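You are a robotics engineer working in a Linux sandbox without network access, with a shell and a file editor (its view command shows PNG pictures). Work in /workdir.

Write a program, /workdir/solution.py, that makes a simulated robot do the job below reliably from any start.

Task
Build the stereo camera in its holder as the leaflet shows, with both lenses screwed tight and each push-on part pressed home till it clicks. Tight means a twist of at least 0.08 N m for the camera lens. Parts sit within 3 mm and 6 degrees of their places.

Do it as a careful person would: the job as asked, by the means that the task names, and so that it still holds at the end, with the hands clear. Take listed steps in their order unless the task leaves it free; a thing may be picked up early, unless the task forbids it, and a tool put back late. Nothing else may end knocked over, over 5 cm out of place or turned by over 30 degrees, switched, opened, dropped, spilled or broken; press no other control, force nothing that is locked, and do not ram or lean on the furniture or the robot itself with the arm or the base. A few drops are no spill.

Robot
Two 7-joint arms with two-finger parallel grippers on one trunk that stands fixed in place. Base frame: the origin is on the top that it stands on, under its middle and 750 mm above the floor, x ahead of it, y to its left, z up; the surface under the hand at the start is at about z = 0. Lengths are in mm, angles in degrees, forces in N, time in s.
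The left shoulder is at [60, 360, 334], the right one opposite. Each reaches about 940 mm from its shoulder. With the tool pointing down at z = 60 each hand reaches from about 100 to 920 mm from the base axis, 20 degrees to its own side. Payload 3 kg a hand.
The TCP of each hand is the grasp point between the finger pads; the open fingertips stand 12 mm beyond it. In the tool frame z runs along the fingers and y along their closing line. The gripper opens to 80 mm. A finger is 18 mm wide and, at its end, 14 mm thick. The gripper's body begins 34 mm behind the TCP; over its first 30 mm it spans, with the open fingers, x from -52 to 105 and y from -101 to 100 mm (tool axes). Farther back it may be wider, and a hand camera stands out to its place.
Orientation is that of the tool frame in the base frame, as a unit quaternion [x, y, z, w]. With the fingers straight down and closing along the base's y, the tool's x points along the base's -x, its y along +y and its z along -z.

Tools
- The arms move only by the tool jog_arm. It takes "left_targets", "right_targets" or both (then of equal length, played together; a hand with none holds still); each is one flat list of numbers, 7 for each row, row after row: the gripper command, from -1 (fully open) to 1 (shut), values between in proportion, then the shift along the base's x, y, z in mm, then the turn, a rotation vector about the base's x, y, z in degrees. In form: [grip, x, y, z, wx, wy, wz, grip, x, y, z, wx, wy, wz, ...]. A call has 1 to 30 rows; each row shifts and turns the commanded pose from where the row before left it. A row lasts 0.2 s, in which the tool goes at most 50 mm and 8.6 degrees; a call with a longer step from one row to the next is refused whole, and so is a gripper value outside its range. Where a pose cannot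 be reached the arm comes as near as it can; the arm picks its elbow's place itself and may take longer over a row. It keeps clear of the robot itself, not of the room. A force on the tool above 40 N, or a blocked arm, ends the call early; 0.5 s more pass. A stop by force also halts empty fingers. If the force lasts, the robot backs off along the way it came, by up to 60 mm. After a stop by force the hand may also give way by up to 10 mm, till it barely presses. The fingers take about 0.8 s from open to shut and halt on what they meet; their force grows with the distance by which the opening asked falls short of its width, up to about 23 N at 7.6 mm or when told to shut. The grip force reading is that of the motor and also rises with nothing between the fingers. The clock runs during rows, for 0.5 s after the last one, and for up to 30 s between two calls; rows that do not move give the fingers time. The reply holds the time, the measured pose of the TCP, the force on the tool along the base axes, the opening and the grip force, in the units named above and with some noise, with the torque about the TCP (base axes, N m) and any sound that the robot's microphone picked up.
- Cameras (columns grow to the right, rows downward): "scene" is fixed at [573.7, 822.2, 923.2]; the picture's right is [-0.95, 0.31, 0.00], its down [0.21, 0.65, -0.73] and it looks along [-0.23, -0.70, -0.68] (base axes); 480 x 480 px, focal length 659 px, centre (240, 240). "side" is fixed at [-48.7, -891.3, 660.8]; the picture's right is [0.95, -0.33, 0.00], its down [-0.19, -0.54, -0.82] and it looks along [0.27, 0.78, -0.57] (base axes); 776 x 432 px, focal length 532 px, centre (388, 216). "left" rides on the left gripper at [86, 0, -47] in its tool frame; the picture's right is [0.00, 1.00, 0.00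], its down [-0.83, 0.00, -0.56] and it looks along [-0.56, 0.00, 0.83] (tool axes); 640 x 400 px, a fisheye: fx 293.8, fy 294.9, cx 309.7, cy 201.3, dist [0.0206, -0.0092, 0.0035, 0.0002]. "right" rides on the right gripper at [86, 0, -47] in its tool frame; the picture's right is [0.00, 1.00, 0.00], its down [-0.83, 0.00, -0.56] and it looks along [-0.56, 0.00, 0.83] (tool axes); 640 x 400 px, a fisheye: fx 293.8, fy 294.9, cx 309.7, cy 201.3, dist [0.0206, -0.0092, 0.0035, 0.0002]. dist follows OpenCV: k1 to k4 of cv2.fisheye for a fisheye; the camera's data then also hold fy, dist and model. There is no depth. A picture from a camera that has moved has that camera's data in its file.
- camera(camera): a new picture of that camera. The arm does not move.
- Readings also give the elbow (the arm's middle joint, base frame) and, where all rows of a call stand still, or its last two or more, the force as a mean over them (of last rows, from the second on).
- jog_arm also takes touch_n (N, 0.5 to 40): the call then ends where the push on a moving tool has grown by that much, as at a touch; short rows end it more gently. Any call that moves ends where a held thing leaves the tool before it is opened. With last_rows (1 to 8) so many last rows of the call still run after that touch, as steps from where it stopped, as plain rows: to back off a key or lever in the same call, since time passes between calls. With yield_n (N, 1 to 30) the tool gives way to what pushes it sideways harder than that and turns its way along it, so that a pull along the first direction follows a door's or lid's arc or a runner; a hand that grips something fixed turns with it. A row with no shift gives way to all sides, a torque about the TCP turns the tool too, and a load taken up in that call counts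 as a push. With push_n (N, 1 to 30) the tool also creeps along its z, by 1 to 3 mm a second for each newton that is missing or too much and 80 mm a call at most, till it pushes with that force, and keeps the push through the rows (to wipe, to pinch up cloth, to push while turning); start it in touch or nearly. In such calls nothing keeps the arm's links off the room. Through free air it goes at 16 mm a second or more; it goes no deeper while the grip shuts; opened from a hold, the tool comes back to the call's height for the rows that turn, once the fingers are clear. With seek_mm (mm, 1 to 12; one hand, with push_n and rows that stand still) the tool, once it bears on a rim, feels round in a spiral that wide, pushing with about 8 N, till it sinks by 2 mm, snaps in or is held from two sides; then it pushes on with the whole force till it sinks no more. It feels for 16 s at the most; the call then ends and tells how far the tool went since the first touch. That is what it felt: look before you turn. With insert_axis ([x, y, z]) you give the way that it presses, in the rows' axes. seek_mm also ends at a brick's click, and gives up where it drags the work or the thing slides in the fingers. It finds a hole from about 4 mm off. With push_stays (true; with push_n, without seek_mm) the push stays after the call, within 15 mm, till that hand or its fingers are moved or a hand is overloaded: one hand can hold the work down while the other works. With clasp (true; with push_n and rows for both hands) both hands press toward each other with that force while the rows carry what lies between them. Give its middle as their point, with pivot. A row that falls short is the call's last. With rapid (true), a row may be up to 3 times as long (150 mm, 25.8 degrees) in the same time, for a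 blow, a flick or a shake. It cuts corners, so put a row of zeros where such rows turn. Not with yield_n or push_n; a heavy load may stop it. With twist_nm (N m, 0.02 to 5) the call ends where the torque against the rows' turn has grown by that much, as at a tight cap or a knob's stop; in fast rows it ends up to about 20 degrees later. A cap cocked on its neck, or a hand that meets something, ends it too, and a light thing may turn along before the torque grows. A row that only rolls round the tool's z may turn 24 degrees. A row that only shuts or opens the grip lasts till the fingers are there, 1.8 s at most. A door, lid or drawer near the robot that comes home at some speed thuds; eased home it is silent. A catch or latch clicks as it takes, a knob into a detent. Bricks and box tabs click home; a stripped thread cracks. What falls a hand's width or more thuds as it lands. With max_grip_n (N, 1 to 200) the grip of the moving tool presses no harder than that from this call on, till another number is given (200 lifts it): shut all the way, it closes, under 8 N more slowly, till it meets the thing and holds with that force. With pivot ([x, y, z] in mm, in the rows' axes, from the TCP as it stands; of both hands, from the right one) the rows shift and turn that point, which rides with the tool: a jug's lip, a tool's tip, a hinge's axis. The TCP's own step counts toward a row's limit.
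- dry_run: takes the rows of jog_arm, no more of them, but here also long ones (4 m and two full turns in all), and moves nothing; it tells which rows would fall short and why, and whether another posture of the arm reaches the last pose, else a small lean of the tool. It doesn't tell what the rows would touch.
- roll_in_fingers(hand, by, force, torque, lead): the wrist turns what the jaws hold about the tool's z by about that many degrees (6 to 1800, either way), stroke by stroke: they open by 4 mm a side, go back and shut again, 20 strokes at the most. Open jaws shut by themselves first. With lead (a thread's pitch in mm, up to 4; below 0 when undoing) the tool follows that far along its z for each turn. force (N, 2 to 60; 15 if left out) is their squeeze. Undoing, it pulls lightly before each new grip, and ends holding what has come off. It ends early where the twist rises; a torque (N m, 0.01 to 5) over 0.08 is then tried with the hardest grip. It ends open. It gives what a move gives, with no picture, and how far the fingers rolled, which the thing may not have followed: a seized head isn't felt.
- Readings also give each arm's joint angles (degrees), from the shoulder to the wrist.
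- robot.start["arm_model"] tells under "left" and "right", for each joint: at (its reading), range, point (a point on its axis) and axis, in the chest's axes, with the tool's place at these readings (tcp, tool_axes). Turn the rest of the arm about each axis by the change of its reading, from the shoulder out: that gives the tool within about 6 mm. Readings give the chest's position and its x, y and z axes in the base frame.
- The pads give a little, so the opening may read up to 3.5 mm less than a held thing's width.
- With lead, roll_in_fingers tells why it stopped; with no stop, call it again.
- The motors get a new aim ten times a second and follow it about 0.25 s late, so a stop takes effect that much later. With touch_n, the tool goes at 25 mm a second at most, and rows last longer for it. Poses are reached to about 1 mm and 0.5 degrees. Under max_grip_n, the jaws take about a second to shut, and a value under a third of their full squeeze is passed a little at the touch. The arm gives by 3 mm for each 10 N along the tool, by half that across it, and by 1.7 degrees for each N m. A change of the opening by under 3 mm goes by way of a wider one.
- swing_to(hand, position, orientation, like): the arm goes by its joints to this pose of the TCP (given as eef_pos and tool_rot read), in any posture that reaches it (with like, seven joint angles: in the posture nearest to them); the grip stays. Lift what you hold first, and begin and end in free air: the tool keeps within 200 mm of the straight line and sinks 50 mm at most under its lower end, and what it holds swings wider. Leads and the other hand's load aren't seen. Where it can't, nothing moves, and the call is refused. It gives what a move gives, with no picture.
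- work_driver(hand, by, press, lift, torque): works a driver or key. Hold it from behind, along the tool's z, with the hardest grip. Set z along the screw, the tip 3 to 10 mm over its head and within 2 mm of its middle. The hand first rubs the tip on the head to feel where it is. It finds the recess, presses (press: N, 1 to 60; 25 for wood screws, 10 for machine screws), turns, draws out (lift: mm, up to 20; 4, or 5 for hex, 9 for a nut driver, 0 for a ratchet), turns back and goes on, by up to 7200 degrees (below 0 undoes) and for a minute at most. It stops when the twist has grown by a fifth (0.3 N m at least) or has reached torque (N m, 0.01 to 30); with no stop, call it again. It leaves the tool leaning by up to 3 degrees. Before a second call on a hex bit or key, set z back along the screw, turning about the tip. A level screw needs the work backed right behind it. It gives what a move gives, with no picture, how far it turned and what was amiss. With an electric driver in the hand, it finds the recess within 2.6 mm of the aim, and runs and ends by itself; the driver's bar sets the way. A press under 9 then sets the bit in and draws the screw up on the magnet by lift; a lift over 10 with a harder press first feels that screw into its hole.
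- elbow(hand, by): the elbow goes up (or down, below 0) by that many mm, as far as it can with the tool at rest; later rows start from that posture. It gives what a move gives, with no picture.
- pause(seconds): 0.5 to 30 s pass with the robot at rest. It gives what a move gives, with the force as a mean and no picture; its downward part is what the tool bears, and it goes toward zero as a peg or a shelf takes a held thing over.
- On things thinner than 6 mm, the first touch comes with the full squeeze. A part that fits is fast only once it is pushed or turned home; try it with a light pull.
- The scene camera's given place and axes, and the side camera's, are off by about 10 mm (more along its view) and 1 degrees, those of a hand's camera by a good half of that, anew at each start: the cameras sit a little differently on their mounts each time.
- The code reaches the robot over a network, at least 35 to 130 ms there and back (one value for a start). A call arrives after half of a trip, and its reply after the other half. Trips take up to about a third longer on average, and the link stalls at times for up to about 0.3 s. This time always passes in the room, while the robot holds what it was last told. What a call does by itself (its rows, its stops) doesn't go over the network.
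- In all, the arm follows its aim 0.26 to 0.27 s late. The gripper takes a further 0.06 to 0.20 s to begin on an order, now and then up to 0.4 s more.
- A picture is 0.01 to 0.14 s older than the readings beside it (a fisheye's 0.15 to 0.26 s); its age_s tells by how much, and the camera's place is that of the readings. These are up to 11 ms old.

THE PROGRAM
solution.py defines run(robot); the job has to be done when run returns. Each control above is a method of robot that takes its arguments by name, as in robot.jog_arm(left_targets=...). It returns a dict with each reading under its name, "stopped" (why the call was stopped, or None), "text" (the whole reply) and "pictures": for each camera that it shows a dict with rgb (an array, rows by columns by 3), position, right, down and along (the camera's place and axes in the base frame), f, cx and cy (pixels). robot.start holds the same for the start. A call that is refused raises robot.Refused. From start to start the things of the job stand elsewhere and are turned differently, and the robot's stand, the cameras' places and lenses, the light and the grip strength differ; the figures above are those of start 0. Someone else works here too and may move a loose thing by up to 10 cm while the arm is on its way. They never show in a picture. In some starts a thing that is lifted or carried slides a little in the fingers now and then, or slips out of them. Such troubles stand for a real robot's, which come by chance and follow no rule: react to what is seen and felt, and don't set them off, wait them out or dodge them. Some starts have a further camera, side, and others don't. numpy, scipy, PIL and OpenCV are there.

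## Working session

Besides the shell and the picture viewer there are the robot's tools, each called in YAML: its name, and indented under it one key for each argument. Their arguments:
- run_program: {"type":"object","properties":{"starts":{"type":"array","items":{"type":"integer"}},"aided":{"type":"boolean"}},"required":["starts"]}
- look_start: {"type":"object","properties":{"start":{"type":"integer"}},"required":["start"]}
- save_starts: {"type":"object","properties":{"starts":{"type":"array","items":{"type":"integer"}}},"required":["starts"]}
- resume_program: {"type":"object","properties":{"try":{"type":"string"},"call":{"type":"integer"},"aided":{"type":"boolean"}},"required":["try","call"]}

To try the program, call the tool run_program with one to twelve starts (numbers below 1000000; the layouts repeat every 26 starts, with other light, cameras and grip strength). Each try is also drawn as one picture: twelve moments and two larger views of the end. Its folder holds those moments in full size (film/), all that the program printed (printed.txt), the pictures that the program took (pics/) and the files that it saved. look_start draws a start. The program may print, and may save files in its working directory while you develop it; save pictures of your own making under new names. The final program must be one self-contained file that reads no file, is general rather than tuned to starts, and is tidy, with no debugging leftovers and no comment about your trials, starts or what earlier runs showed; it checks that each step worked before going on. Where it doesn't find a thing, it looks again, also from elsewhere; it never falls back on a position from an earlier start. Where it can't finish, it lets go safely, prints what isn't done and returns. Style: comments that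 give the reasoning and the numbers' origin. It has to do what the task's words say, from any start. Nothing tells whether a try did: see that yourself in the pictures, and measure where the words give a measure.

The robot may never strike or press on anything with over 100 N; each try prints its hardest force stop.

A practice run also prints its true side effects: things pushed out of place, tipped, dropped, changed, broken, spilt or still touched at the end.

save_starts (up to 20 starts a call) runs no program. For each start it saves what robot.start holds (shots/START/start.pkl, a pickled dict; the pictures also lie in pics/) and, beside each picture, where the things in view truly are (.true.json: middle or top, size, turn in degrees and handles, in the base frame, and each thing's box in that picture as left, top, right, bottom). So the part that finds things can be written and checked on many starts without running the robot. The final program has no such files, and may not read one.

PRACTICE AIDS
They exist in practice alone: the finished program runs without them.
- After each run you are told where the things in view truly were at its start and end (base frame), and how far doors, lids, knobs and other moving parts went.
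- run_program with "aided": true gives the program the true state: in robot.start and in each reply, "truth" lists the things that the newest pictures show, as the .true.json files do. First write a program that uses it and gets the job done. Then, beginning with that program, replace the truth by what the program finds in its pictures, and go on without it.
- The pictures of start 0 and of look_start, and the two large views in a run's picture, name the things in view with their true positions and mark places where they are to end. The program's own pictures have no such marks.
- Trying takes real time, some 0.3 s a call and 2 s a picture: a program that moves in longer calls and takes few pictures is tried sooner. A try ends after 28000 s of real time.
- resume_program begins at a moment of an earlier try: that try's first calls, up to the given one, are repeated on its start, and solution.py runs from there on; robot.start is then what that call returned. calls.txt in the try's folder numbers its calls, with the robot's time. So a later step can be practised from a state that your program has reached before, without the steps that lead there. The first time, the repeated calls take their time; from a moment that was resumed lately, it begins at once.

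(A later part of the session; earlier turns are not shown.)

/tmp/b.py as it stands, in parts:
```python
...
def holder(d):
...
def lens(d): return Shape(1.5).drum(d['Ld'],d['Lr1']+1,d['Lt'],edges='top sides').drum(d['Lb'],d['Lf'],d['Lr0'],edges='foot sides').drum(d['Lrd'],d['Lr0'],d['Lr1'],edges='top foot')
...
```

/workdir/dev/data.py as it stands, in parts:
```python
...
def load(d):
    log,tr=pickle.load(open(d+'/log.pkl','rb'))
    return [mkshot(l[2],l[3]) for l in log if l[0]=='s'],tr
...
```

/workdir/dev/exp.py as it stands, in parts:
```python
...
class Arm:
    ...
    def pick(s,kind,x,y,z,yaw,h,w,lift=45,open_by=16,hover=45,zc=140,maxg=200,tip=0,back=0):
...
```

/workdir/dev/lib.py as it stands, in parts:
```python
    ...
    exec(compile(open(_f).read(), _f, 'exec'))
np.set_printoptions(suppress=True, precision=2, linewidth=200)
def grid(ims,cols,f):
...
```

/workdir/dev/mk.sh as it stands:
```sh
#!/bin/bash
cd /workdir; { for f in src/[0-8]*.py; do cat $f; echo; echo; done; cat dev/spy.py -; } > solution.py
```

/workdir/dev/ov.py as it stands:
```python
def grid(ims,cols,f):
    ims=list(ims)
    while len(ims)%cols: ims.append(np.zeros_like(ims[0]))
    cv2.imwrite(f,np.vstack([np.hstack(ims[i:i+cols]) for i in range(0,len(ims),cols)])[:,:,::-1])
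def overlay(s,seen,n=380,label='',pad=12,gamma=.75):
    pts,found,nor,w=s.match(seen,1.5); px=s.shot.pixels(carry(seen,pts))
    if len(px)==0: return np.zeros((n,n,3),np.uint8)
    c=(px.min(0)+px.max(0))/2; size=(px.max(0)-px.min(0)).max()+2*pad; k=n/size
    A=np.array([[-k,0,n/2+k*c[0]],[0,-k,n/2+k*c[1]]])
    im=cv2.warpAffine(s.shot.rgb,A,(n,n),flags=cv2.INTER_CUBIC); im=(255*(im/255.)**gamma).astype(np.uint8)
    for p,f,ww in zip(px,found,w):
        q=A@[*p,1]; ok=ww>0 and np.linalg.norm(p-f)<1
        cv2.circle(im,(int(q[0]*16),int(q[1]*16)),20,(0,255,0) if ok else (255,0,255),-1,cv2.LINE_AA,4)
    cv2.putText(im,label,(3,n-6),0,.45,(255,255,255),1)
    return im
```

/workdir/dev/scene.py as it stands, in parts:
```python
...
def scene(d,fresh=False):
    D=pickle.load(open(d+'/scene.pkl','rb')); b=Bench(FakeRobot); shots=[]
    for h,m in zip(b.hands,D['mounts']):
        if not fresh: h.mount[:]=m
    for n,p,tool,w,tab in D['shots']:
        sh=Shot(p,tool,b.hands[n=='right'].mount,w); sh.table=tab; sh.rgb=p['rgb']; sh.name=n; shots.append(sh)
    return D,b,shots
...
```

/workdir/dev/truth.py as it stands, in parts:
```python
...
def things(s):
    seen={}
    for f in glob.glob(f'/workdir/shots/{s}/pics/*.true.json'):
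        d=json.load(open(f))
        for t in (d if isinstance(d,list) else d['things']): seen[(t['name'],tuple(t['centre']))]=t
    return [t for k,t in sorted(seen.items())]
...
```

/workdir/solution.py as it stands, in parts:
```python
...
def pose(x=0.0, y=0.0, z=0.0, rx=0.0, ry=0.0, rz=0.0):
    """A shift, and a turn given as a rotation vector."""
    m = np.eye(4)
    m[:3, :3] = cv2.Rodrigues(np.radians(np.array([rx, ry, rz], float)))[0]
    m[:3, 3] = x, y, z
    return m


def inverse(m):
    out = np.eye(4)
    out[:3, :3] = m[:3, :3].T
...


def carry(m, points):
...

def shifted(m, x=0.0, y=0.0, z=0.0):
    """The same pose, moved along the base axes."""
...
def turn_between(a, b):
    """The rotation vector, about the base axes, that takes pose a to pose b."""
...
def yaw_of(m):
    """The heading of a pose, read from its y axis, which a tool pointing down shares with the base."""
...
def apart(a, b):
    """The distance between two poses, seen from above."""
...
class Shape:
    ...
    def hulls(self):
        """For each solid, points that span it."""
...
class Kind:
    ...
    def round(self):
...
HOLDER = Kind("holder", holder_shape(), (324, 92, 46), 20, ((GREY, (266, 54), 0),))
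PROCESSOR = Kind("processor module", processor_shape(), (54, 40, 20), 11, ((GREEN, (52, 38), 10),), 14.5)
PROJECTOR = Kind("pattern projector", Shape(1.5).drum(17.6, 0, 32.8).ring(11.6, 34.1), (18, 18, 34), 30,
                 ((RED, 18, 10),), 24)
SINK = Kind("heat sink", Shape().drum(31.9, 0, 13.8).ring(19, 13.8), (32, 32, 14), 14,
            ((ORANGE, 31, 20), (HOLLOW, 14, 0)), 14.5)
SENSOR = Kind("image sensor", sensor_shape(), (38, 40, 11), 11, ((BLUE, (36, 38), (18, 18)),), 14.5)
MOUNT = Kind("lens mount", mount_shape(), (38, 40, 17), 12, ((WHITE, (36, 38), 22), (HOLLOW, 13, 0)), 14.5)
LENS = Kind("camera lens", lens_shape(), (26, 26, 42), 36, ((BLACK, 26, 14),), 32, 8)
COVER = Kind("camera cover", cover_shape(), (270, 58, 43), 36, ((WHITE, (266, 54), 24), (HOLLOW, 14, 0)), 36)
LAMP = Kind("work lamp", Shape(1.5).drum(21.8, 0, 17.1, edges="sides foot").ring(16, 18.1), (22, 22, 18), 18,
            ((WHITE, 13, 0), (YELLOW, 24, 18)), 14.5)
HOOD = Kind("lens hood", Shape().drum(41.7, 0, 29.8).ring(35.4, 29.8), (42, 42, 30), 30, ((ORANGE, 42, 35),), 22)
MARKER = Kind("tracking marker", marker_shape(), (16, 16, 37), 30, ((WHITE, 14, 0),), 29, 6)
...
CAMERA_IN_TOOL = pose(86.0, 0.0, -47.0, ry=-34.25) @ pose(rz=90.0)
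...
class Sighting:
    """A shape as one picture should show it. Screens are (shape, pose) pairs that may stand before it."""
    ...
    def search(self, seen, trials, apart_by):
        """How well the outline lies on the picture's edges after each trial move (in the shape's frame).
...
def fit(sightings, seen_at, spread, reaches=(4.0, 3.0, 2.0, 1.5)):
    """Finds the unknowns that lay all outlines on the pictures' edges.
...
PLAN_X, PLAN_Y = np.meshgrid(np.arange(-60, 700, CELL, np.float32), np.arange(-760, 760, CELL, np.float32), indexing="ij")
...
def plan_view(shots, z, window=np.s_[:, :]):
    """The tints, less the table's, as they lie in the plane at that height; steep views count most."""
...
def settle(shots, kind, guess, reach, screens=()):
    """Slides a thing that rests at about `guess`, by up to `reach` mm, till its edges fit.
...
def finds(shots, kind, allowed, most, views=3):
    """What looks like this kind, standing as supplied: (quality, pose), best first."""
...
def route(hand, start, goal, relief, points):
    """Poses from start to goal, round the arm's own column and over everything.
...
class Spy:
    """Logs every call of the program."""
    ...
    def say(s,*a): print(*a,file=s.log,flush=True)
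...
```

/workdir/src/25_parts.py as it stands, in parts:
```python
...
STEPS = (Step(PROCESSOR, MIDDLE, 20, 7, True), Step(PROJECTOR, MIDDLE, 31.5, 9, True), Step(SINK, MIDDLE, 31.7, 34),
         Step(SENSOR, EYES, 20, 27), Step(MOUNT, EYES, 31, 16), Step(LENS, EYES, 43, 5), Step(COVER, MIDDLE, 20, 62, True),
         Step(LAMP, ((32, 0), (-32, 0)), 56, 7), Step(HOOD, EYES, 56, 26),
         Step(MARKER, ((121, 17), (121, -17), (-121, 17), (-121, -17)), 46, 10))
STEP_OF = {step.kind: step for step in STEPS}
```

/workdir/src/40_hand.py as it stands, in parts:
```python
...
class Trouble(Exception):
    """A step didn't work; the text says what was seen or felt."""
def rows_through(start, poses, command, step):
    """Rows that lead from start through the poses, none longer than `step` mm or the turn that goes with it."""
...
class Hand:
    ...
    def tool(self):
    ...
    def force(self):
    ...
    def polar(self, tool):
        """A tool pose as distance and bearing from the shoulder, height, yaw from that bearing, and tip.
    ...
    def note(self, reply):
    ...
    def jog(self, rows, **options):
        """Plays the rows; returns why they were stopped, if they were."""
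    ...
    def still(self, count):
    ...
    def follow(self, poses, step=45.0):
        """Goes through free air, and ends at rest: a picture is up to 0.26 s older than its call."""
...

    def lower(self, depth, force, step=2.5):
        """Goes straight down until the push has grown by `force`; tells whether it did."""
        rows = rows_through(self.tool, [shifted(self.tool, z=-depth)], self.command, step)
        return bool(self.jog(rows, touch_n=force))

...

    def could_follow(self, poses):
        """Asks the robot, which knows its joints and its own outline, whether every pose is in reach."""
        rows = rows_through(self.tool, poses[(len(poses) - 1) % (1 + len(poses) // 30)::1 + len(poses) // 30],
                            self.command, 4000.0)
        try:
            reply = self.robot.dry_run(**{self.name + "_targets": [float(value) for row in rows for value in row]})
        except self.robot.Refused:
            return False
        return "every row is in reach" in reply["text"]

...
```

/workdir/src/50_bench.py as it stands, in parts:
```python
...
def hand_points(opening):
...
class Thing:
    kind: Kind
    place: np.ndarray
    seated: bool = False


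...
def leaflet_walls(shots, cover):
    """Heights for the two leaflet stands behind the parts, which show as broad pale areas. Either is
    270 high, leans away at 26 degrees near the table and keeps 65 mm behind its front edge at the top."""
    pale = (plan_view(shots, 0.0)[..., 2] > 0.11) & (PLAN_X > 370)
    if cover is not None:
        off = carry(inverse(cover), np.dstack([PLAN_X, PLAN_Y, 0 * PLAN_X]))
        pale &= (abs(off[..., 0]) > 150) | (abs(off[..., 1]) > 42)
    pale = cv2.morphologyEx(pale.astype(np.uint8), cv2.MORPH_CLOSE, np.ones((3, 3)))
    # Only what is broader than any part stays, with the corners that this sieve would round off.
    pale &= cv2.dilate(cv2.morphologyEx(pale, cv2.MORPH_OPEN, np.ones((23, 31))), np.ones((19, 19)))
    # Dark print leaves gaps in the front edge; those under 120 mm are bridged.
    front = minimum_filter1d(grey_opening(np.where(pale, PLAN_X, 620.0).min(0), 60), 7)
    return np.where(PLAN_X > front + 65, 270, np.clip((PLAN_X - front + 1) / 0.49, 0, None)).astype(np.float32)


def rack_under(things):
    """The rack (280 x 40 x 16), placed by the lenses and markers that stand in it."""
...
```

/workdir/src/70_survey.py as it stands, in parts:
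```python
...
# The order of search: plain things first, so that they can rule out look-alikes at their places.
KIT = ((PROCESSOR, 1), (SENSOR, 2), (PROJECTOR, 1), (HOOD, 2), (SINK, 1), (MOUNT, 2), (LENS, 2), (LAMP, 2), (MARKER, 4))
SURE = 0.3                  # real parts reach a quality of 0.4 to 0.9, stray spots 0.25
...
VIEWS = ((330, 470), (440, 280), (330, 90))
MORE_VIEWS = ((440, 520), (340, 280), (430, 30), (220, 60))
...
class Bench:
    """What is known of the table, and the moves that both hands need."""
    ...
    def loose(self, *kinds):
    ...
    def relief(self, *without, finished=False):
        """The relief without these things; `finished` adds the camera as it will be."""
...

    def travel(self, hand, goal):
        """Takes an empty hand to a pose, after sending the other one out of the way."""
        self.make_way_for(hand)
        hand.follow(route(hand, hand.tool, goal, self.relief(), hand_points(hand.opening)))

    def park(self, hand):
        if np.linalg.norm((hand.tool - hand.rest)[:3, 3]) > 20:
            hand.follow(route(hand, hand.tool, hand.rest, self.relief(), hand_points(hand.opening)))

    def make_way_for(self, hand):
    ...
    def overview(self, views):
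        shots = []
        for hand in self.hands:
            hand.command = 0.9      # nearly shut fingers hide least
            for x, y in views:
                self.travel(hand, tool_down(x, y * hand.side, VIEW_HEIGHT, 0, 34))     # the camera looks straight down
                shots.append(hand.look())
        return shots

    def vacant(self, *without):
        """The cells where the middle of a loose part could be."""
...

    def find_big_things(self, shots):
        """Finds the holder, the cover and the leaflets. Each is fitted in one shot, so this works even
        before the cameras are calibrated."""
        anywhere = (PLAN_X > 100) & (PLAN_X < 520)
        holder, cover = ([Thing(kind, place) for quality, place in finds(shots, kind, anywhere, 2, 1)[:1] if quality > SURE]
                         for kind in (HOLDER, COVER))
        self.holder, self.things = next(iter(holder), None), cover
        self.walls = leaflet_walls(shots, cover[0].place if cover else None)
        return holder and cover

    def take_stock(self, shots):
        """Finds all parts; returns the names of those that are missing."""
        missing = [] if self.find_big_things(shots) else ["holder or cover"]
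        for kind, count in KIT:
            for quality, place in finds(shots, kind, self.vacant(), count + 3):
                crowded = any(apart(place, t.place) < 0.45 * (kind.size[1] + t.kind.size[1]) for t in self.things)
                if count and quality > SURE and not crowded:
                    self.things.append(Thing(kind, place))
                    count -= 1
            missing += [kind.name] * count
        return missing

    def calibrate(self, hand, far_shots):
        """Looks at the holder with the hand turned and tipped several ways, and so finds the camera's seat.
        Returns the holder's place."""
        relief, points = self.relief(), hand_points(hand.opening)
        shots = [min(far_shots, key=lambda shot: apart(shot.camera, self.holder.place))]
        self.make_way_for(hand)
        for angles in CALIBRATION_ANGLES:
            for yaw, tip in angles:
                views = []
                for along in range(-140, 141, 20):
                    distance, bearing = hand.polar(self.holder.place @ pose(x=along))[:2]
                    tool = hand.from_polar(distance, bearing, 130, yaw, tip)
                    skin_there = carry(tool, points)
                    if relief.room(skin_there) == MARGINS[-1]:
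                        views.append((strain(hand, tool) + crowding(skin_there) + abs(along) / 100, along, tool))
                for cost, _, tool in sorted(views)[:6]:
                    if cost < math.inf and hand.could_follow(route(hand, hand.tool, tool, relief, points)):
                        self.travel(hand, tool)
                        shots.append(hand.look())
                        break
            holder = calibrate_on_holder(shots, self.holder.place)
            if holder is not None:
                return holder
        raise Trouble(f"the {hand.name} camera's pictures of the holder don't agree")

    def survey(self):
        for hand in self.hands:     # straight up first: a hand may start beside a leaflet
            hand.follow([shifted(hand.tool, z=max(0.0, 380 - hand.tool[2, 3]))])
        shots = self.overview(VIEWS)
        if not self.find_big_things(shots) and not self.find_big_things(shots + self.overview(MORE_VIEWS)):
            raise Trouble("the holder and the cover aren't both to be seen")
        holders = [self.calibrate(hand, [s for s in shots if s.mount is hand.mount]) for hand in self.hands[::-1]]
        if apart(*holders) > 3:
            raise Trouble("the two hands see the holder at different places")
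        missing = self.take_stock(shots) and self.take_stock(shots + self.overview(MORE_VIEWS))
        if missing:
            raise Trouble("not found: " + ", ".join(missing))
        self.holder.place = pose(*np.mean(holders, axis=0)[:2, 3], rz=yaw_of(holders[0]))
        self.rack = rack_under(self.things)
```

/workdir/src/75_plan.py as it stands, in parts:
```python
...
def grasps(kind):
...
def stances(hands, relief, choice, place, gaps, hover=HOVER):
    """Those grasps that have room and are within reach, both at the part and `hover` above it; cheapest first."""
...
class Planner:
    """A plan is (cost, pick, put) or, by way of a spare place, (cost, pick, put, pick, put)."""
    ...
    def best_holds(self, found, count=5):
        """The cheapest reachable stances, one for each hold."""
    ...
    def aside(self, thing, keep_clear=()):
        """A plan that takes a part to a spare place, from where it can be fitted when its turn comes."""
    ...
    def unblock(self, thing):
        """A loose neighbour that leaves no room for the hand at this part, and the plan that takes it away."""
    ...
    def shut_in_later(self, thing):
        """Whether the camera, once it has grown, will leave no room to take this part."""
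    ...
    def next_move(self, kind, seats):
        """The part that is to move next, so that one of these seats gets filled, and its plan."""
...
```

```bash
cd /workdir && grep -h "seek" runs/01*/solution.py dev/exp.py 2>/dev/null | sort | uniq | cut -c1-220 | head -5; grep -h -i -B3 -A3 "seek\|spiral\|since the first" runs/01*/printed.txt | cut -c1-330 | head -30; echo; cut -c1-260 runs/019_start0/printed.txt | tail -22
```

```text
    R.push(8,T,seek_mm=4); R.truth_of('camera lens')
over t457.4 [ 252.4  -184.6    82.23] err [-0.14 -0.14 11.67] [ 0.1   0.05 -0.4 ] F [-0.3, -0.3, -0.4] M [0.0, 0.02, 0.01] w 25.5 23.4 ## 
touch t460.0 [ 251.8  -185.1    73.93] err [-0.74 -0.64  3.37] [ 0.18 -0.03 -0.4 ] F [-0.3, 0.7, 0.8] M [0.02, 0.06, 0.02] w 25.5 23.3 ## stopped in row 9 (right hand): the force on the tool changed by as much as 
[([250.0, -35.0, 61.0], -119.0, 0, [40.0, 82.0]), ([251.0, -185.0, 64.0], 0.0, 0, [43.0, 85.0])]
push8 t465.5 [ 249.9  -186.1    74.23] err [-2.64 -1.64  3.67] [ 0.42 -0.27  0.16] F [-0.1, 0.3, 1.2] M [-0.04, 0.03, 0.01] w 25.5 23.0 ## right_mean force: [-1.32, 0.34, 7.25] | the right tool went since the first touch: [-2.0, -0.8, 0.3] | stopped in row 8 (right hand): it sank and bears again, or is held from two
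[([250.0, -35.0, 61.0], -119.0, 0, [40.0, 82.0]), ([249.0, -186.0, 64.0], 0.0, 1, [43.0, 86.0])]
roll t537.9 [ 249.9  -183.8    74.03] err [-2.64  0.66  3.47] [   1.25   -0.57 -129.25] F [0.3, 0.9, 0.2] M [0.0, -0.04, -0.01] w 40.1 0.1 ## right_mean force: [0.1, 0.1, 0.12] | fingers rolled: 1057.0 | strokes: 8 | stopped: the twist at the wrist rose to the torque asked for
[([250.0, -35.0, 61.0], -119.0, 0, [40.0, 82.0]), ([249.0, -185.0, 61.0], 6.0, 0, [40.0, 82.0])]

push8 t465.5 [ 249.9  -186.1    74.23] err [-2.64 -1.64  3.67] [ 0.42 -0.27  0.16] F [-0.1, 0.3, 1.2] M [-0.04, 0.03, 0.01] w 25.5 23.0 ## right_mean force: [-1.32, 0.34, 7.25] | the right tool went since the first touch: [-2.0, -0.8, 0.3] | stopped in row 8 (
[([250.0, -35.0, 61.0], -119.0, 0, [40.0, 82.0]), ([249.0, -186.0, 64.0], 0.0, 1, [43.0, 86.0])]
roll t537.9 [ 249.9  -183.8    74.03] err [-2.64  0.66  3.47] [   1.25   -0.57 -129.25] F [0.3, 0.9, 0.2] M [0.0, -0.04, -0.01] w 40.1 0.1 ## right_mean force: [0.1, 0.1, 0.12] | fingers rolled: 1057.0 | strokes: 8 | stopped: the twist at the wrist rose to the
[([250.0, -35.0, 61.0], -119.0, 0, [40.0, 82.0]), ([249.0, -185.0, 61.0], 6.0, 0, [40.0, 82.0])]
roll t550.9 [ 250.1  -183.6    73.83] err [-2.44  0.86  3.27] [   1.12   -0.85 -142.71] F [0.5, 0.0, 0.3] M [-0.01, 0.03, -0.03] w 39.3 0.1 ## right_mean force: [-0.06, 0.16, -0.01] | fingers rolled: 2.0 | strokes: 2 | stopped: the twist at the wrist rose to t
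[([250.0, -35.0, 61.0], -119.0, 0, [40.0, 82.0]), ([249.0, -185.0, 61.0], 2.0, 0, [40.0, 82.0])]
roll t564.4 [ 249.9  -183.3    73.53] err [-2.64  1.16  2.97] [   0.91   -0.93 -168.06] F [-0.3, 0.0, -0.3] M [-0.02, 0.01, -0.02] w 40.3 0.0 ## right_mean force: [0.11, -0.04, -0.26] | fingers rolled: 18.0 | strokes: 2 | stopped: the twist at the wrist rose t
[([250.0, -35.0, 61.0], -119.0, 0, [40.0, 82.0]), ([249.0, -185.0, 61.0], -1.0, 0, [40.0, 82.0])]
locate cover [ 0.04 -0.63  0.28] 0.94 [0.06 0.04 0.03]
at grasp t580.4 [411.6  -51.5   39.23] err [-0.02 -0.87  3.23] [-0.01 -0.16  0.27] F [-0.3, 0.4, 0.4] M [0.01, 0.01, -0.03] w 77.7 0.0 ## 
shut t582.1 [411.5  -51.4   39.13] err [-0.12 -0.77  3.13] [-0.01 -0.16  0.27] F [0.2, -0.1, 0.6] M [0.22, 0.0, 0.03] w 57.7 22.9 ## right_mean force: [0.06, 0.09, 0.32]
lifted t584.4 [410.9  -53.   119.73]  F [-0.1, 0.6, -1.0] M [-0.02, -0.02, -0.03] w 57.7 23.2 ## 
inhand cover [-0.32  0.15 -0.11  0.08  0.08  0.06] 0.85 [0.06 0.07 0.06 0.18 0.06 0.04]
over t590.7 [ 251.1  -109.7   123.43] err [ 0.17 -0.13 64.41] [-0.09  0.24  0.11] F [0.2, -0.3, 0.2] M [0.01, 0.01, 0.0] w 57.7 22.5 ## 
touch t596.0 [ 250.7  -109.1    59.23] err [-0.23  0.47  0.21] [ 0.16 -0.    0.03] F [-0.4, -0.4, -4.5] M [0.15, -0.09, -0.07] w 57.7 23.5 ## heard: snap | stopped in row 23 (right hand): the force on the tool changed by as much as
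[([250.0, -110.0, 42.0], -90.0, 0, [20.0, 63.0])]
push6 t597.9 [ 250.8  -109.     59.13] err [-0.13  0.57  0.11] [ 0.16 -0.    0.03] F [-2.6, -1.9, 6.2] M [0.06, -0.12, -0.1] w 57.7 23.4 ## right_mean force: [-3.02, -1.79, 5.68]
push10 t599.7 [ 250.9  -108.9    59.13] err [-0.03  0.67  0.11] [ 0.16 -0.    0.03] F [-3.3, -1.3, 9.7] M [0.13, -0.11, -0.07] w 57.7 22.9 ## right_mean force: [-3.38, -1.51, 8.72]
push15 t601.5 [ 251.   -108.9    59.13] err [0.07 0.67 0.11] [ 0.16 -0.    0.03] F [-5.0, -1.9, 14.6] M [0.03, -0.08, -0.03] w 57.7 22.8 ## right_mean force: [-4.37, -1.99, 13.37]
push20 t603.3 [ 251.1  -108.9    59.13] err [0.17 0.67 0.11] [ 0.16 -0.    0.03] F [-6.4, -1.7, 20.8] M [0.03, 0.0, -0.12] w 57.7 22.6 ## right_mean force: [-5.89, -1.97, 18.7]
push25 t605.1 [ 251.2  -108.8    59.03] err [0.27 0.77 0.01] [-0.    0.16  0.03] F [-5.2, -2.3, 21.3] M [0.03, 0.04, -0.09] w 57.7 23.0 ## right_mean force: [-5.72, -1.76, 22.78]
[([250.0, -110.0, 42.0], -90.0, 0, [20.0, 63.0])]
```

```bash
cd /workdir && python - <<'EOF'
p='src/40_hand.py'; s=open(p).read()
a=s.index("    def lower(self"); b=s.index("    def could_follow(")
s=s[:a]+'''    def feel_toward(self, goal, force, step=4.0):
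        """Goes slowly to a pose near by, unless the push grows by `force` first; tells whether it did."""
        return bool(self.jog(rows_through(self.tool, [goal], self.command, step), touch_n=force))

    def home_in(self, goal, within, degrees=0.7):
        """Friction in the joints leaves a move 1 to 2 mm out; a few corrections take that away."""
        for _ in range(6):
            shift, turn = goal[:3, 3] - self.tool[:3, 3], turn_between(self.tool, goal)
            if math.hypot(*shift[:2]) < within and abs(shift[2]) < 1.0 and np.linalg.norm(turn) < degrees:
                return
            part_way = shifted(self.tool, *(0.8 * shift))
            part_way[:3, :3] = pose(0, 0, 0, *(0.8 * turn))[:3, :3] @ part_way[:3, :3]
            if self.jog(rows_through(self.tool, [part_way], self.command, 10.0)):
                raise Trouble(f"the {self.name} hand met something: {self.reply['stopped']}")
        if apart(goal, self.tool) > 2.5:
            raise Trouble(f"the {self.name} hand doesn't get to its place")

    def seek(self, reach):
        """Presses down lightly and feels round in a spiral for the hole or peg."""
        self.jog(self.still(10), push_n=8, seek_mm=reach, insert_axis=[0, 0, -1])

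    def aim_opening(self, opening):
        """The fingers go to this opening with the next move."""
        self.command = float(np.clip(1 - opening / 40, -1, 1))

    def set_opening(self, opening):
        self.aim_opening(opening)
        self.jog(self.still(1))

'''+s[b:]
open(p,'w').write(s)
p='src/70_survey.py'; s=open(p).read()
s=s.replace('''    def travel(self, hand, goal):
        """Takes an empty hand to a pose, after sending the other one out of the way."""
        self.make_way_for(hand)
        hand.follow(route(hand, hand.tool, goal, self.relief(), hand_points(hand.opening)))
''','''    def travel(self, hand, goal, load=None):
        """Takes a hand to a pose, after sending the other one out of the way."""
        self.make_way_for(hand)
        points = hand_points(round(max(hand.opening, 40 * (1 - hand.command))))
        if load:
            points = np.vstack([points, carry(load.held, np.vstack([load.kind.shape.points, *load.kind.shape.hulls()]))])
        hand.follow(route(hand, hand.tool, goal, self.relief(load), points))
''')
s=s.replace('''            hand.follow(route(hand, hand.tool, hand.rest, self.relief(), hand_points(hand.opening)))''','''            hand.follow(route(hand, hand.tool, hand.rest, self.relief(), hand_points(round(hand.opening))))''')
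s=s.replace("relief, points = self.relief(), hand_points(hand.opening)","relief, points = self.relief(), hand_points(4)")
s=s.replace("hand.command = 0.9      # nearly shut fingers hide least","hand.aim_opening(4)     # nearly shut fingers hide least")
a=s.index("    def take_stock("); b=s.index("    def calibrate(")
s=s[:a]+'''    def take_stock(self, shots):
        """Finds all small parts that aren't seated yet; returns the names of those that are missing."""
        self.things, missing = [t for t in self.things if t.seated or t.kind is COVER], []
        for kind in SEARCH_ORDER:
            count = len(STEP_OF[kind].seats) - sum(t.kind is kind for t in self.things)
            for quality, place in finds(shots, kind, self.vacant(), count + 3) if count else ():
                crowded = any(apart(place, t.place) < 0.45 * (kind.size[1] + t.kind.size[1]) for t in self.things)
                if count and quality > SURE and not crowded:
                    self.things.append(Thing(kind, place))
                    count -= 1
            missing += [kind.name] * count
        return missing

    def find_cover(self, shots, views):
        self.things = [t for t in self.things if t.seated or t.kind is not COVER]
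        if not any(t.kind is COVER for t in self.things):
            found = finds(shots, COVER, (PLAN_X > 100) & (PLAN_X < 520), 2, views)
            self.things += [Thing(COVER, place) for quality, place in found[:1] if quality > SURE]
        return next((t for t in self.things if t.kind is COVER), None)

    def find_loose_parts(self, shots):
        known = self.things
        for more in ((), MORE_VIEWS):
            shots = shots + self.overview(more)
            missing = self.take_stock(shots) if self.find_cover(shots, 3) else [COVER.name]
            if not missing:
                return
            self.things = known
        raise Trouble("not to be seen: " + ", ".join(missing))

'''+s[b:]
a=s.index("    def find_big_things("); b=s.index("    def take_stock(")
s=s[:a]+'''    def find_big_things(self, shots):
        """Finds the holder, the cover and the leaflets. Each is fitted in one shot, so this works even
        before the cameras are calibrated."""
        found = finds(shots, HOLDER, (PLAN_X > 100) & (PLAN_X < 520), 2, 1)
        cover = self.find_cover(shots, 1)
        if found and found[0][0] > SURE and cover:
            self.holder, self.walls = Thing(HOLDER, found[0][1]), leaflet_walls(shots, cover.place)
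        return self.holder

'''+s[b:]
a=s.index("        missing = self.take_stock(shots) and")
s=s[:a]+'''        self.holder.place = pose(*np.mean(holders, axis=0)[:2, 3], rz=np.mean([yaw_of(place) for place in holders]))
        self.find_loose_parts(shots)
        self.walls, self.rack = leaflet_walls(shots, self.loose(COVER)[0].place), rack_under(self.things)
'''
s=s.replace("KIT = ((PROCESSOR, 1), (SENSOR, 2), (PROJECTOR, 1), (HOOD, 2), (SINK, 1), (MOUNT, 2), (LENS, 2), (LAMP, 2), (MARKER, 4))","SEARCH_ORDER = (PROCESSOR, SENSOR, PROJECTOR, HOOD, SINK, MOUNT, LENS, LAMP, MARKER)")
s=s.replace('''        for hand in self.hands:
            hand.aim_opening(4)     # nearly shut fingers hide least
            for x, y in views:
''','''        for hand in self.hands:
            for x, y in views:
                hand.aim_opening(4)     # nearly shut fingers hide least
''')
open(p,'w').write(s)
p='src/50_bench.py'; s=open(p).read()
s=s.replace('''    place: np.ndarray
    seated: bool = False
''','''    place: np.ndarray           # where it is, or was last before it was lifted
    seated: bool = False
    held: np.ndarray = None     # its pose in the tool frame, while it is in a hand
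''')
s=s.replace('''    pale = (plan_view(shots, 0.0)[..., 2] > 0.11) & (PLAN_X > 370)
    if cover is not None:
        off = carry(inverse(cover), np.dstack([PLAN_X, PLAN_Y, 0 * PLAN_X]))
        pale &= (abs(off[..., 0]) > 150) | (abs(off[..., 1]) > 42)
''','''    off = abs(carry(inverse(cover), np.dstack([PLAN_X, PLAN_Y, 0 * PLAN_X])))
    pale = (plan_view(shots, 0.0)[..., 2] > 0.11) & (PLAN_X > 370) & ((off[..., 0] > 150) | (off[..., 1] > 42))
''')
open(p,'w').write(s)
EOF
cat > src/80_job.py <<'EOF'
# ---------------------------------------------------------------------------------------------
# Handling the parts
# ---------------------------------------------------------------------------------------------

SEEN = 0.4                  # the share of its edges that a part shows at least, if it is where it is sought
PRESS = 14.0                # N; catches take at 6 N or less, and parts begin to slide in the fingers at 23 N
TWIST = 0.14                # N m; well over the 0.08 asked for, well under what a fine thread bears


class Lost(Trouble):
    """A part isn't where it was thought to be."""


class Builder:
    def __init__(self, robot):
        self.bench = Bench(robot)
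        self.planner = Planner(self.bench)

    def screens(self, thing, place):
        """The other things that may hide a part of what is at this place."""
        others = [t for t in self.bench.things + [self.bench.holder] if t is not thing and t.held is None]
        return [(t.kind.shape, t.place) for t in others if apart(t.place, place) < 120 + t.kind.size[0] / 2]

    def locate(self, hand, thing, reach):
        place, share = settle([hand.look()], thing.kind, thing.place, reach, self.screens(thing, thing.place))
        say('locate', thing.kind.name, place[:2, 3], 'moved', place[:2, 3] - thing.place[:2, 3], 'yaw %.1f share %.2f' % (yaw_of(place), share))  #DBG
        return place, share

    def pick_up(self, thing, stance):
        hand, kind = stance.hand, thing.kind
        hand.aim_opening(stance.opening)
        self.bench.travel(hand, shifted(stance.tool, z=HOVER))
        place, share = self.locate(hand, thing, 6)
        if share < SEEN or apart(place, thing.place) > 6:
            raise Lost(f"the {kind.name} is no longer where it was")
        thing.place, goal = place, place @ stance.grasp.tool
        if hand.feel_toward(shifted(goal, z=25), 6, 5) or hand.feel_toward(shifted(goal, z=0.5), 6, 5):
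            raise Lost(f"the fingers met something on their way down to the {kind.name}")
        hand.home_in(goal, 1.0)
        hand.set_opening(0)
        # The pads give by up to 3.5 mm, and a part taken askew may turn square.
        if not -4.5 - 16 * stance.grasp.askew < hand.opening - stance.grasp.width < 2.0:
            hand.set_opening(stance.opening)
            raise Lost(f"the fingers didn't close on the {kind.name}")
        place, share = self.locate(hand, thing, 2)
        held = inverse(hand.tool) @ (place if share > SEEN else thing.place)
        say('held', (held @ stance.grasp.tool)[:3, 3], turn_between(np.eye(4), held @ stance.grasp.tool))  #DBG
        # Across the fingers it is they that set the part, more exactly than a picture tells.
        thing.held = shifted(inverse(stance.grasp.tool), held[0, 3] - inverse(stance.grasp.tool)[0, 3], 0,
                             held[2, 3] - inverse(stance.grasp.tool)[2, 3]) if not stance.grasp.askew else held

    def check_load(self, hand, thing, shot, width):
        """Sees how the part sits in the fingers now: it may have slid."""
        if hand.opening < width - 5:
            thing.held = None
            raise Lost(f"the {thing.kind.name} slipped out of the fingers")
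        sighting, to_camera = Sighting(shot, thing.kind.shape), inverse(shot.mount)
        sight = thing.held[:3, 3] - shot.mount[:3, 3]
        sight /= np.linalg.norm(sight)
        slides = np.array([pose(x, 0, z) @ thing.held for x in range(-8, 9) for z in range(-6, 13)])
        start = slides[sighting.search(to_camera @ thing.held, inverse(thing.held) @ slides, 1.0).argmax()]
        for guess in (thing.held, start):  #DBG
            found, share, _ = fit([sighting], lambda u: [to_camera @ pose(u[0], u[1], u[2], ry=u[3]) @ guess], [2, 0.3, 2, 3])
            say('load', (guess - thing.held)[:3, 3], found, 'share %.2f' % share, 'along %.2f' % (found[:3] @ sight))  #DBG

    def refit(self, shot, thing, reference):
        """How the camera's body, as far as it is built, is shifted from where it was thought to be."""
        screens = self.screens(reference, reference.place) + [(thing.kind.shape, shot.tool @ thing.held)]
        sighting = Sighting(shot, reference.kind.shape, screens)
        found, share, errors = fit([sighting], lambda u: [inverse(shot.camera) @ reference.place @ pose(u[0], u[1], u[2], rz=u[3])],
                                   [0.7, 0.7, 0.3, 0.2], (3.0, 2.0, 1.5))
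        say('refit', reference.kind.name, found, 'share %.2f' % share, errors)  #DBG
        return reference.place @ pose(found[0], found[1], rz=found[3]) @ inverse(reference.place) if share > SEEN else np.eye(4)

    def sink(self, hand, goal, step):
        """Lowers the held part to its seat; `goal` is the tool's pose with the part home."""
        def gap():
            return hand.tool[2, 3] - goal[2, 3]

        hand.home_in(shifted(goal, z=step.entry + 12), 1.0, 0.3 if step.kind is COVER else 0.7)
        # Each stage of the descent makes good the sideways error that the one before has left.
        for height in (step.entry + 7, step.entry + 3):
            hand.feel_toward(shifted(goal, z=height), 5)
        stalls = 0
        while gap() > 2 and stalls < 4:
            before = gap()
            guided = math.hypot(*hand.force[:2]) > 2.5 or stalls
            aim = shifted(hand.tool, z=-before) if guided else goal
            if hand.feel_toward(shifted(aim, z=max(before - 14, -2)), 5, 3.0) and before - gap() < 1:
                stalls += 1
                if stalls == 2 and gap() > 2:
                    hand.seek(4)
        if step.kind is not LENS:
            hand.feel_toward(shifted(hand.tool, z=-8), PRESS, 1.5)
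        say('sunk gap %.2f' % gap(), 'off', (hand.tool - goal)[:2, 3], 'stalls', stalls)  #DBG
        return gap()

    def let_go(self, hand, thing, opening):
        hand.set_opening(opening)
        thing.held = None
        hand.follow([shifted(hand.tool, z=HOVER)], 25)

    def fit_in(self, thing, pick, put):
        hand, step = put.hand, STEP_OF[thing.kind]
        slip = inverse(pick.grasp.tool) @ inverse(thing.held)
        self.bench.travel(hand, shifted(put.tool @ slip, z=step.entry + 15), thing)
        shot = hand.look()
        self.check_load(hand, thing, shot, pick.grasp.width)
        reference = next((t for t in self.bench.things if t.kind is COVER and t.seated), self.bench.holder)
        seat = self.refit(shot, thing, reference) @ put.place
        clicks = hand.clicks
        gap = self.sink(hand, seat @ put.grasp.tool @ slip, step)
        say('clicks', hand.clicks - clicks)  #DBG
        thing.place, thing.seated = seat, True
        self.let_go(hand, thing, put.opening)
        shot = hand.look()
        found, share, errors = fit([Sighting(shot, thing.kind.shape, self.screens(thing, seat))],
                                   lambda u: [inverse(shot.camera) @ seat @ pose(*u)], [0.4, 0.4, 3, 2, 2, 2])
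        say('SEATED', thing.kind.name, 'gap %.2f' % gap, found, 'share %.2f' % share, errors)  #DBG
        if gap > 3:
            raise Trouble(f"the {thing.kind.name} stays {gap:.0f} mm above its seat")

    def put_down(self, thing, pick, put):
        hand = put.hand
        self.bench.travel(hand, shifted(put.tool, z=15), thing)
        if hand.opening < pick.grasp.width - 21:
            thing.held = None
            raise Lost(f"the {thing.kind.name} slipped out of the fingers")
        hand.feel_toward(shifted(put.tool, z=-4), 2, 3.0)
        place = hand.tool @ thing.held
        thing.place = pose(place[0, 3], place[1, 3], rz=yaw_of(place))
        self.let_go(hand, thing, put.opening)

    def carry_out(self, thing, plan):
        """Carries out the first leg of a plan."""
        say('PLAN', thing.kind.name, thing.place[:2, 3], ' > '.join(map(fmt, plan[1:])), plan[2].place[:2, 3])  #DBG
        self.pick_up(thing, plan[1])
        (self.fit_in if len(plan) == 3 else self.put_down)(thing, plan[1], plan[2])

    def screw_tight(self, lens):
        upright = [grasp for grasp in grasps(LENS) if grasp.cost == 0]
        found = stances(self.bench.hands, self.bench.relief(lens), upright, lens.place, (16,))
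        stance = self.planner.best_holds(found, 1)[0]
        hand = stance.hand
        say('SCREW', fmt(stance), len([s for s in found if s.hand is hand]))  #DBG
        hand.aim_opening(stance.opening)
        self.bench.travel(hand, shifted(stance.tool, z=30))
        hand.feel_toward(shifted(stance.tool, z=0.5), 6, 5)
        hand.home_in(stance.tool, 0.6)
        for by in (60, 120, 1800, 60, 120):
            hand.note(hand.robot.roll_in_fingers(hand=hand.name, by=by, force=15, torque=TWIST, lead=1))
        lens.place = shifted(lens.place, z=-3)
        hand.aim_opening(hand.opening)
        hand.follow([shifted(hand.tool, z=HOVER)], 25)

    def make_room_ahead(self):
        """Moves aside those parts that the growing camera would shut in."""
        for kind in (LAMP, HOOD):
            for thing in self.bench.loose(kind):
                while self.planner.shut_in_later(thing):
                    mover, plan = thing, self.planner.aside(thing)
                    if plan is Planner.NO_PLAN:
                        mover, plan = self.planner.unblock(thing)
                    if plan is Planner.NO_PLAN:
                        break
                    self.carry_out(mover, plan)

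    def do_step(self, step):
        bench = self.bench
        for _ in range(len(step.seats) * 3 + 4):
            seats = [seat for seat in bench.seats(step)
                     if not any(t.seated and t.kind is step.kind and apart(t.place, seat) < 8 for t in bench.things)]
            if not seats:
                return
            try:
                if step.kind is LENS and len(seats) == 2:
                    self.make_room_ahead()
                thing, plan = self.planner.next_move(step.kind, seats)
                self.carry_out(thing, plan)
                if thing.kind is LENS and thing.seated:
                    self.screw_tight(thing)
            except Lost as trouble:
                print(f"{trouble}; looking again")
                bench.find_loose_parts(bench.overview(VIEWS))
        raise Trouble(f"the {step.kind.name} didn't get to its seat")

    def build(self):
        self.bench.survey()
        for step in STEPS:
            self.do_step(step)
        for hand in self.bench.hands:
            self.bench.park(hand)
EOF
cat > dev/run_job.py <<'EOF'
def fmt(s): return '%s y%d t%d s%d h%d o%d c%.1f'%(s.hand.name[0],s.hand.polar(s.tool)[3],*s.grasp.hold[:3],s.opening-s.grasp.width,s.cost)
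def run(robot):
    global say
    spy=Spy(robot); say=lambda *a: spy.say('   #',*a); B=Builder(spy); b=B.bench; shots=[]
    look=Hand.look
    def look2(self):
        got=[]
        class R: 
            def camera(_,**kw):
                r=spy.camera(**kw); got.append(r); return r
        self.robot=R(); sh=look(self); self.robot=spy
        shots.append((self.name,got[0]['pictures'][self.name],sh.tool,self.opening,sh.table,spy.n,[(t.kind.name,t.place,t.seated,t.held) for t in b.things],got[0].get('truth'))); return sh
    Hand.look=look2
    survey=Bench.survey; D={}
    def survey2(self):
        survey(self)
        say('SURVEY',self.holder.place[:2,3],'%.2f'%yaw_of(self.holder.place),[(inverse(CAMERA_IN_TOOL)@h.mount)[:3,3] for h in self.hands],'cpu %.0f'%time.process_time())
        D.update(mounts=[h.mount for h in b.hands],holder=b.holder.place,things=[(t.kind.name,t.place) for t in b.things],walls=b.walls)
    Bench.survey=survey2
    try: B.build(); say('DONE')
    except Exception: say('FAILED',traceback.format_exc())
    say('REAL %.0f cpu %.0f'%(time.time()-spy.t0,time.process_time()))
    pickle.dump(dict(D,shots=shots,truth=list(spy.truth.values())),open('scene.pkl','wb'))
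EOF
sed -i "s/for n,p,tool,w,tab in D\['shots'\]:/for n,p,tool,w,tab,*more in D['shots']:/; s/sh.name=n;/sh.name=n; sh.more=more;/" dev/scene.py
sed -i 's/^np.set_printoptions/say=lambda *a: None\nnp.set_printoptions/' dev/lib.py
dev/mk.sh < dev/run_job.py && python -c "import ast;ast.parse(open('solution.py').read())" && python dev/vplan.py runs/025_start84
```

```text
start84 [249. -10.] 11s relays 0
```

run_program:
  starts: [94,95]
  aided: true

```text
start 94: the program ran to its end; ended at 1291 s after 1628 calls; force stops 0; side effects: none; picture: runs/026_start94/film.png
truly, at the start (base frame, mm): heat sink middle [198.0, 213.0, 7.0], turned -62.0 degrees; image sensor middle [221.0, 108.0, 6.0], turned -98.0 degrees; lens mount middle [366.0, 129.0, 9.0], turned -93.0 degrees; image sensor middle [297.0, 157.0, 6.0], turned -102.0 degrees; lens mount middle [379.0, 194.0, 9.0], turned -67.0 degrees; tracking marker middle [420.0, -414.0, 25.0], turned -80.0 degrees; tracking marker middle [426.0, -450.0, 25.0], turned -80.0 degrees; tracking marker middle [432.0, -485.0, 25.0], turned -80.0 degrees; tracking marker middle [438.0, -521.0, 25.0], turned -80.0 degrees; processor module middle [136.0, 94.0, 10.0], turned -66.0 degrees; pattern projector middle [131.0, 217.0, 17.0], turned -86.0 degrees; camera lens middle [400.0, -301.0, 29.0], turned -80.0 degrees; camera lens middle [410.0, -360.0, 29.0], turned -80.0 degrees; camera cover middle [369.0, -69.0, 22.0], turned -99.0 degrees; lens hood middle [322.0, -302.0, 15.0], turned -116.0 degrees; work lamp middle [146.0, -238.0, 9.0], turned -110.0 degrees
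truly, at the end (base frame, mm): heat sink middle [249.0, -109.0, 39.0], turned -2.0 degrees; image sensor middle [251.0, -34.0, 26.0], turned -90.0 degrees; lens mount middle [249.0, -184.0, 40.0], turned -90.0 degrees; image sensor middle [250.0, -185.0, 26.0], turned -90.0 degrees; lens mount middle [250.0, -34.0, 40.0], turned -91.0 degrees; tracking marker middle [232.0, -230.0, 65.0], turned -139.0 degrees; tracking marker middle [425.0, -450.0, 25.0], turned -80.0 degrees; tracking marker middle [267.0, -231.0, 65.0], turned 127.0 degrees; tracking marker middle [437.0, -521.0, 25.0], turned -80.0 degrees; processor module middle [250.0, -110.0, 30.0], turned -90.0 degrees; pattern projector middle [250.0, -110.0, 49.0], turned -40.0 degrees; camera lens middle [249.0, -184.0, 61.0], turned -95.0 degrees; camera lens middle [250.0, -34.0, 61.0], turned 9.0 degrees; camera cover middle [250.0, -110.0, 42.0], turned -90.0 degrees; lens hood middle [250.0, -185.0, 71.0], turned -146.0 degrees; work lamp middle [250.0, -142.0, 65.0], turned -94.0 degrees
the lens mount is no longer where it was; looking again

start 95: the program ran to its end; ended at 504 s after 292 calls; force stops 0; side effects: none; picture: runs/026_start95/film.png
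truly, at the start (base frame, mm): heat sink middle [51.0, 185.0, 7.0], turned -98.0 degrees; image sensor middle [135.0, 123.0, 6.0], turned -120.0 degrees; lens mount middle [368.0, 91.0, 9.0], turned -86.0 degrees; image sensor middle [209.0, 81.0, 6.0], turned -109.0 degrees; lens mount middle [313.0, 162.0, 9.0], turned -101.0 degrees; tracking marker middle [356.0, -472.0, 25.0], turned -107.0 degrees; tracking marker middle [345.0, -506.0, 25.0], turned -107.0 degrees; tracking marker middle [334.0, -540.0, 25.0], turned -107.0 degrees; tracking marker middle [323.0, -575.0, 25.0], turned -107.0 degrees; processor module middle [91.0, -11.0, 10.0], turned -70.0 degrees; pattern projector middle [189.0, 158.0, 17.0], turned -71.0 degrees; camera lens middle [390.0, -362.0, 29.0], turned -107.0 degrees; camera lens middle [372.0, -419.0, 29.0], turned -107.0 degrees; camera cover middle [306.0, -95.0, 22.0], turned -89.0 degrees; lens hood middle [254.0, -400.0, 15.0], turned -100.0 degrees; work lamp middle [173.0, -358.0, 9.0], turned -88.0 degrees
truly, at the end (base frame, mm): heat sink middle [199.0, -161.0, 39.0], turned -26.0 degrees; image sensor middle [199.0, -85.0, 26.0], turned -90.0 degrees; lens mount middle [199.0, -85.0, 40.0], turned -90.0 degrees; image sensor middle [200.0, -236.0, 26.0], turned -90.0 degrees; lens mount middle [199.0, -236.0, 40.0], turned -90.0 degrees; tracking marker middle [355.0, -472.0, 25.0], turned -107.0 degrees; tracking marker middle [345.0, -506.0, 25.0], turned -107.0 degrees; tracking marker middle [334.0, -540.0, 25.0], turned -107.0 degrees; tracking marker middle [323.0, -575.0, 25.0], turned -107.0 degrees; processor module middle [200.0, -160.0, 30.0], turned -90.0 degrees; pattern projector middle [200.0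, -160.0, 49.0], turned -56.0 degrees; camera lens middle [199.0, -236.0, 64.0], turned -152.0 degrees; camera lens middle [372.0, -419.0, 29.0], turned -107.0 degrees; camera cover middle [306.0, -95.0, 22.0], turned -89.0 degrees; lens hood middle [254.0, -400.0, 15.0], turned -100.0 degrees; work lamp middle [173.0, -358.0, 9.0], turned -88.0 degrees
```

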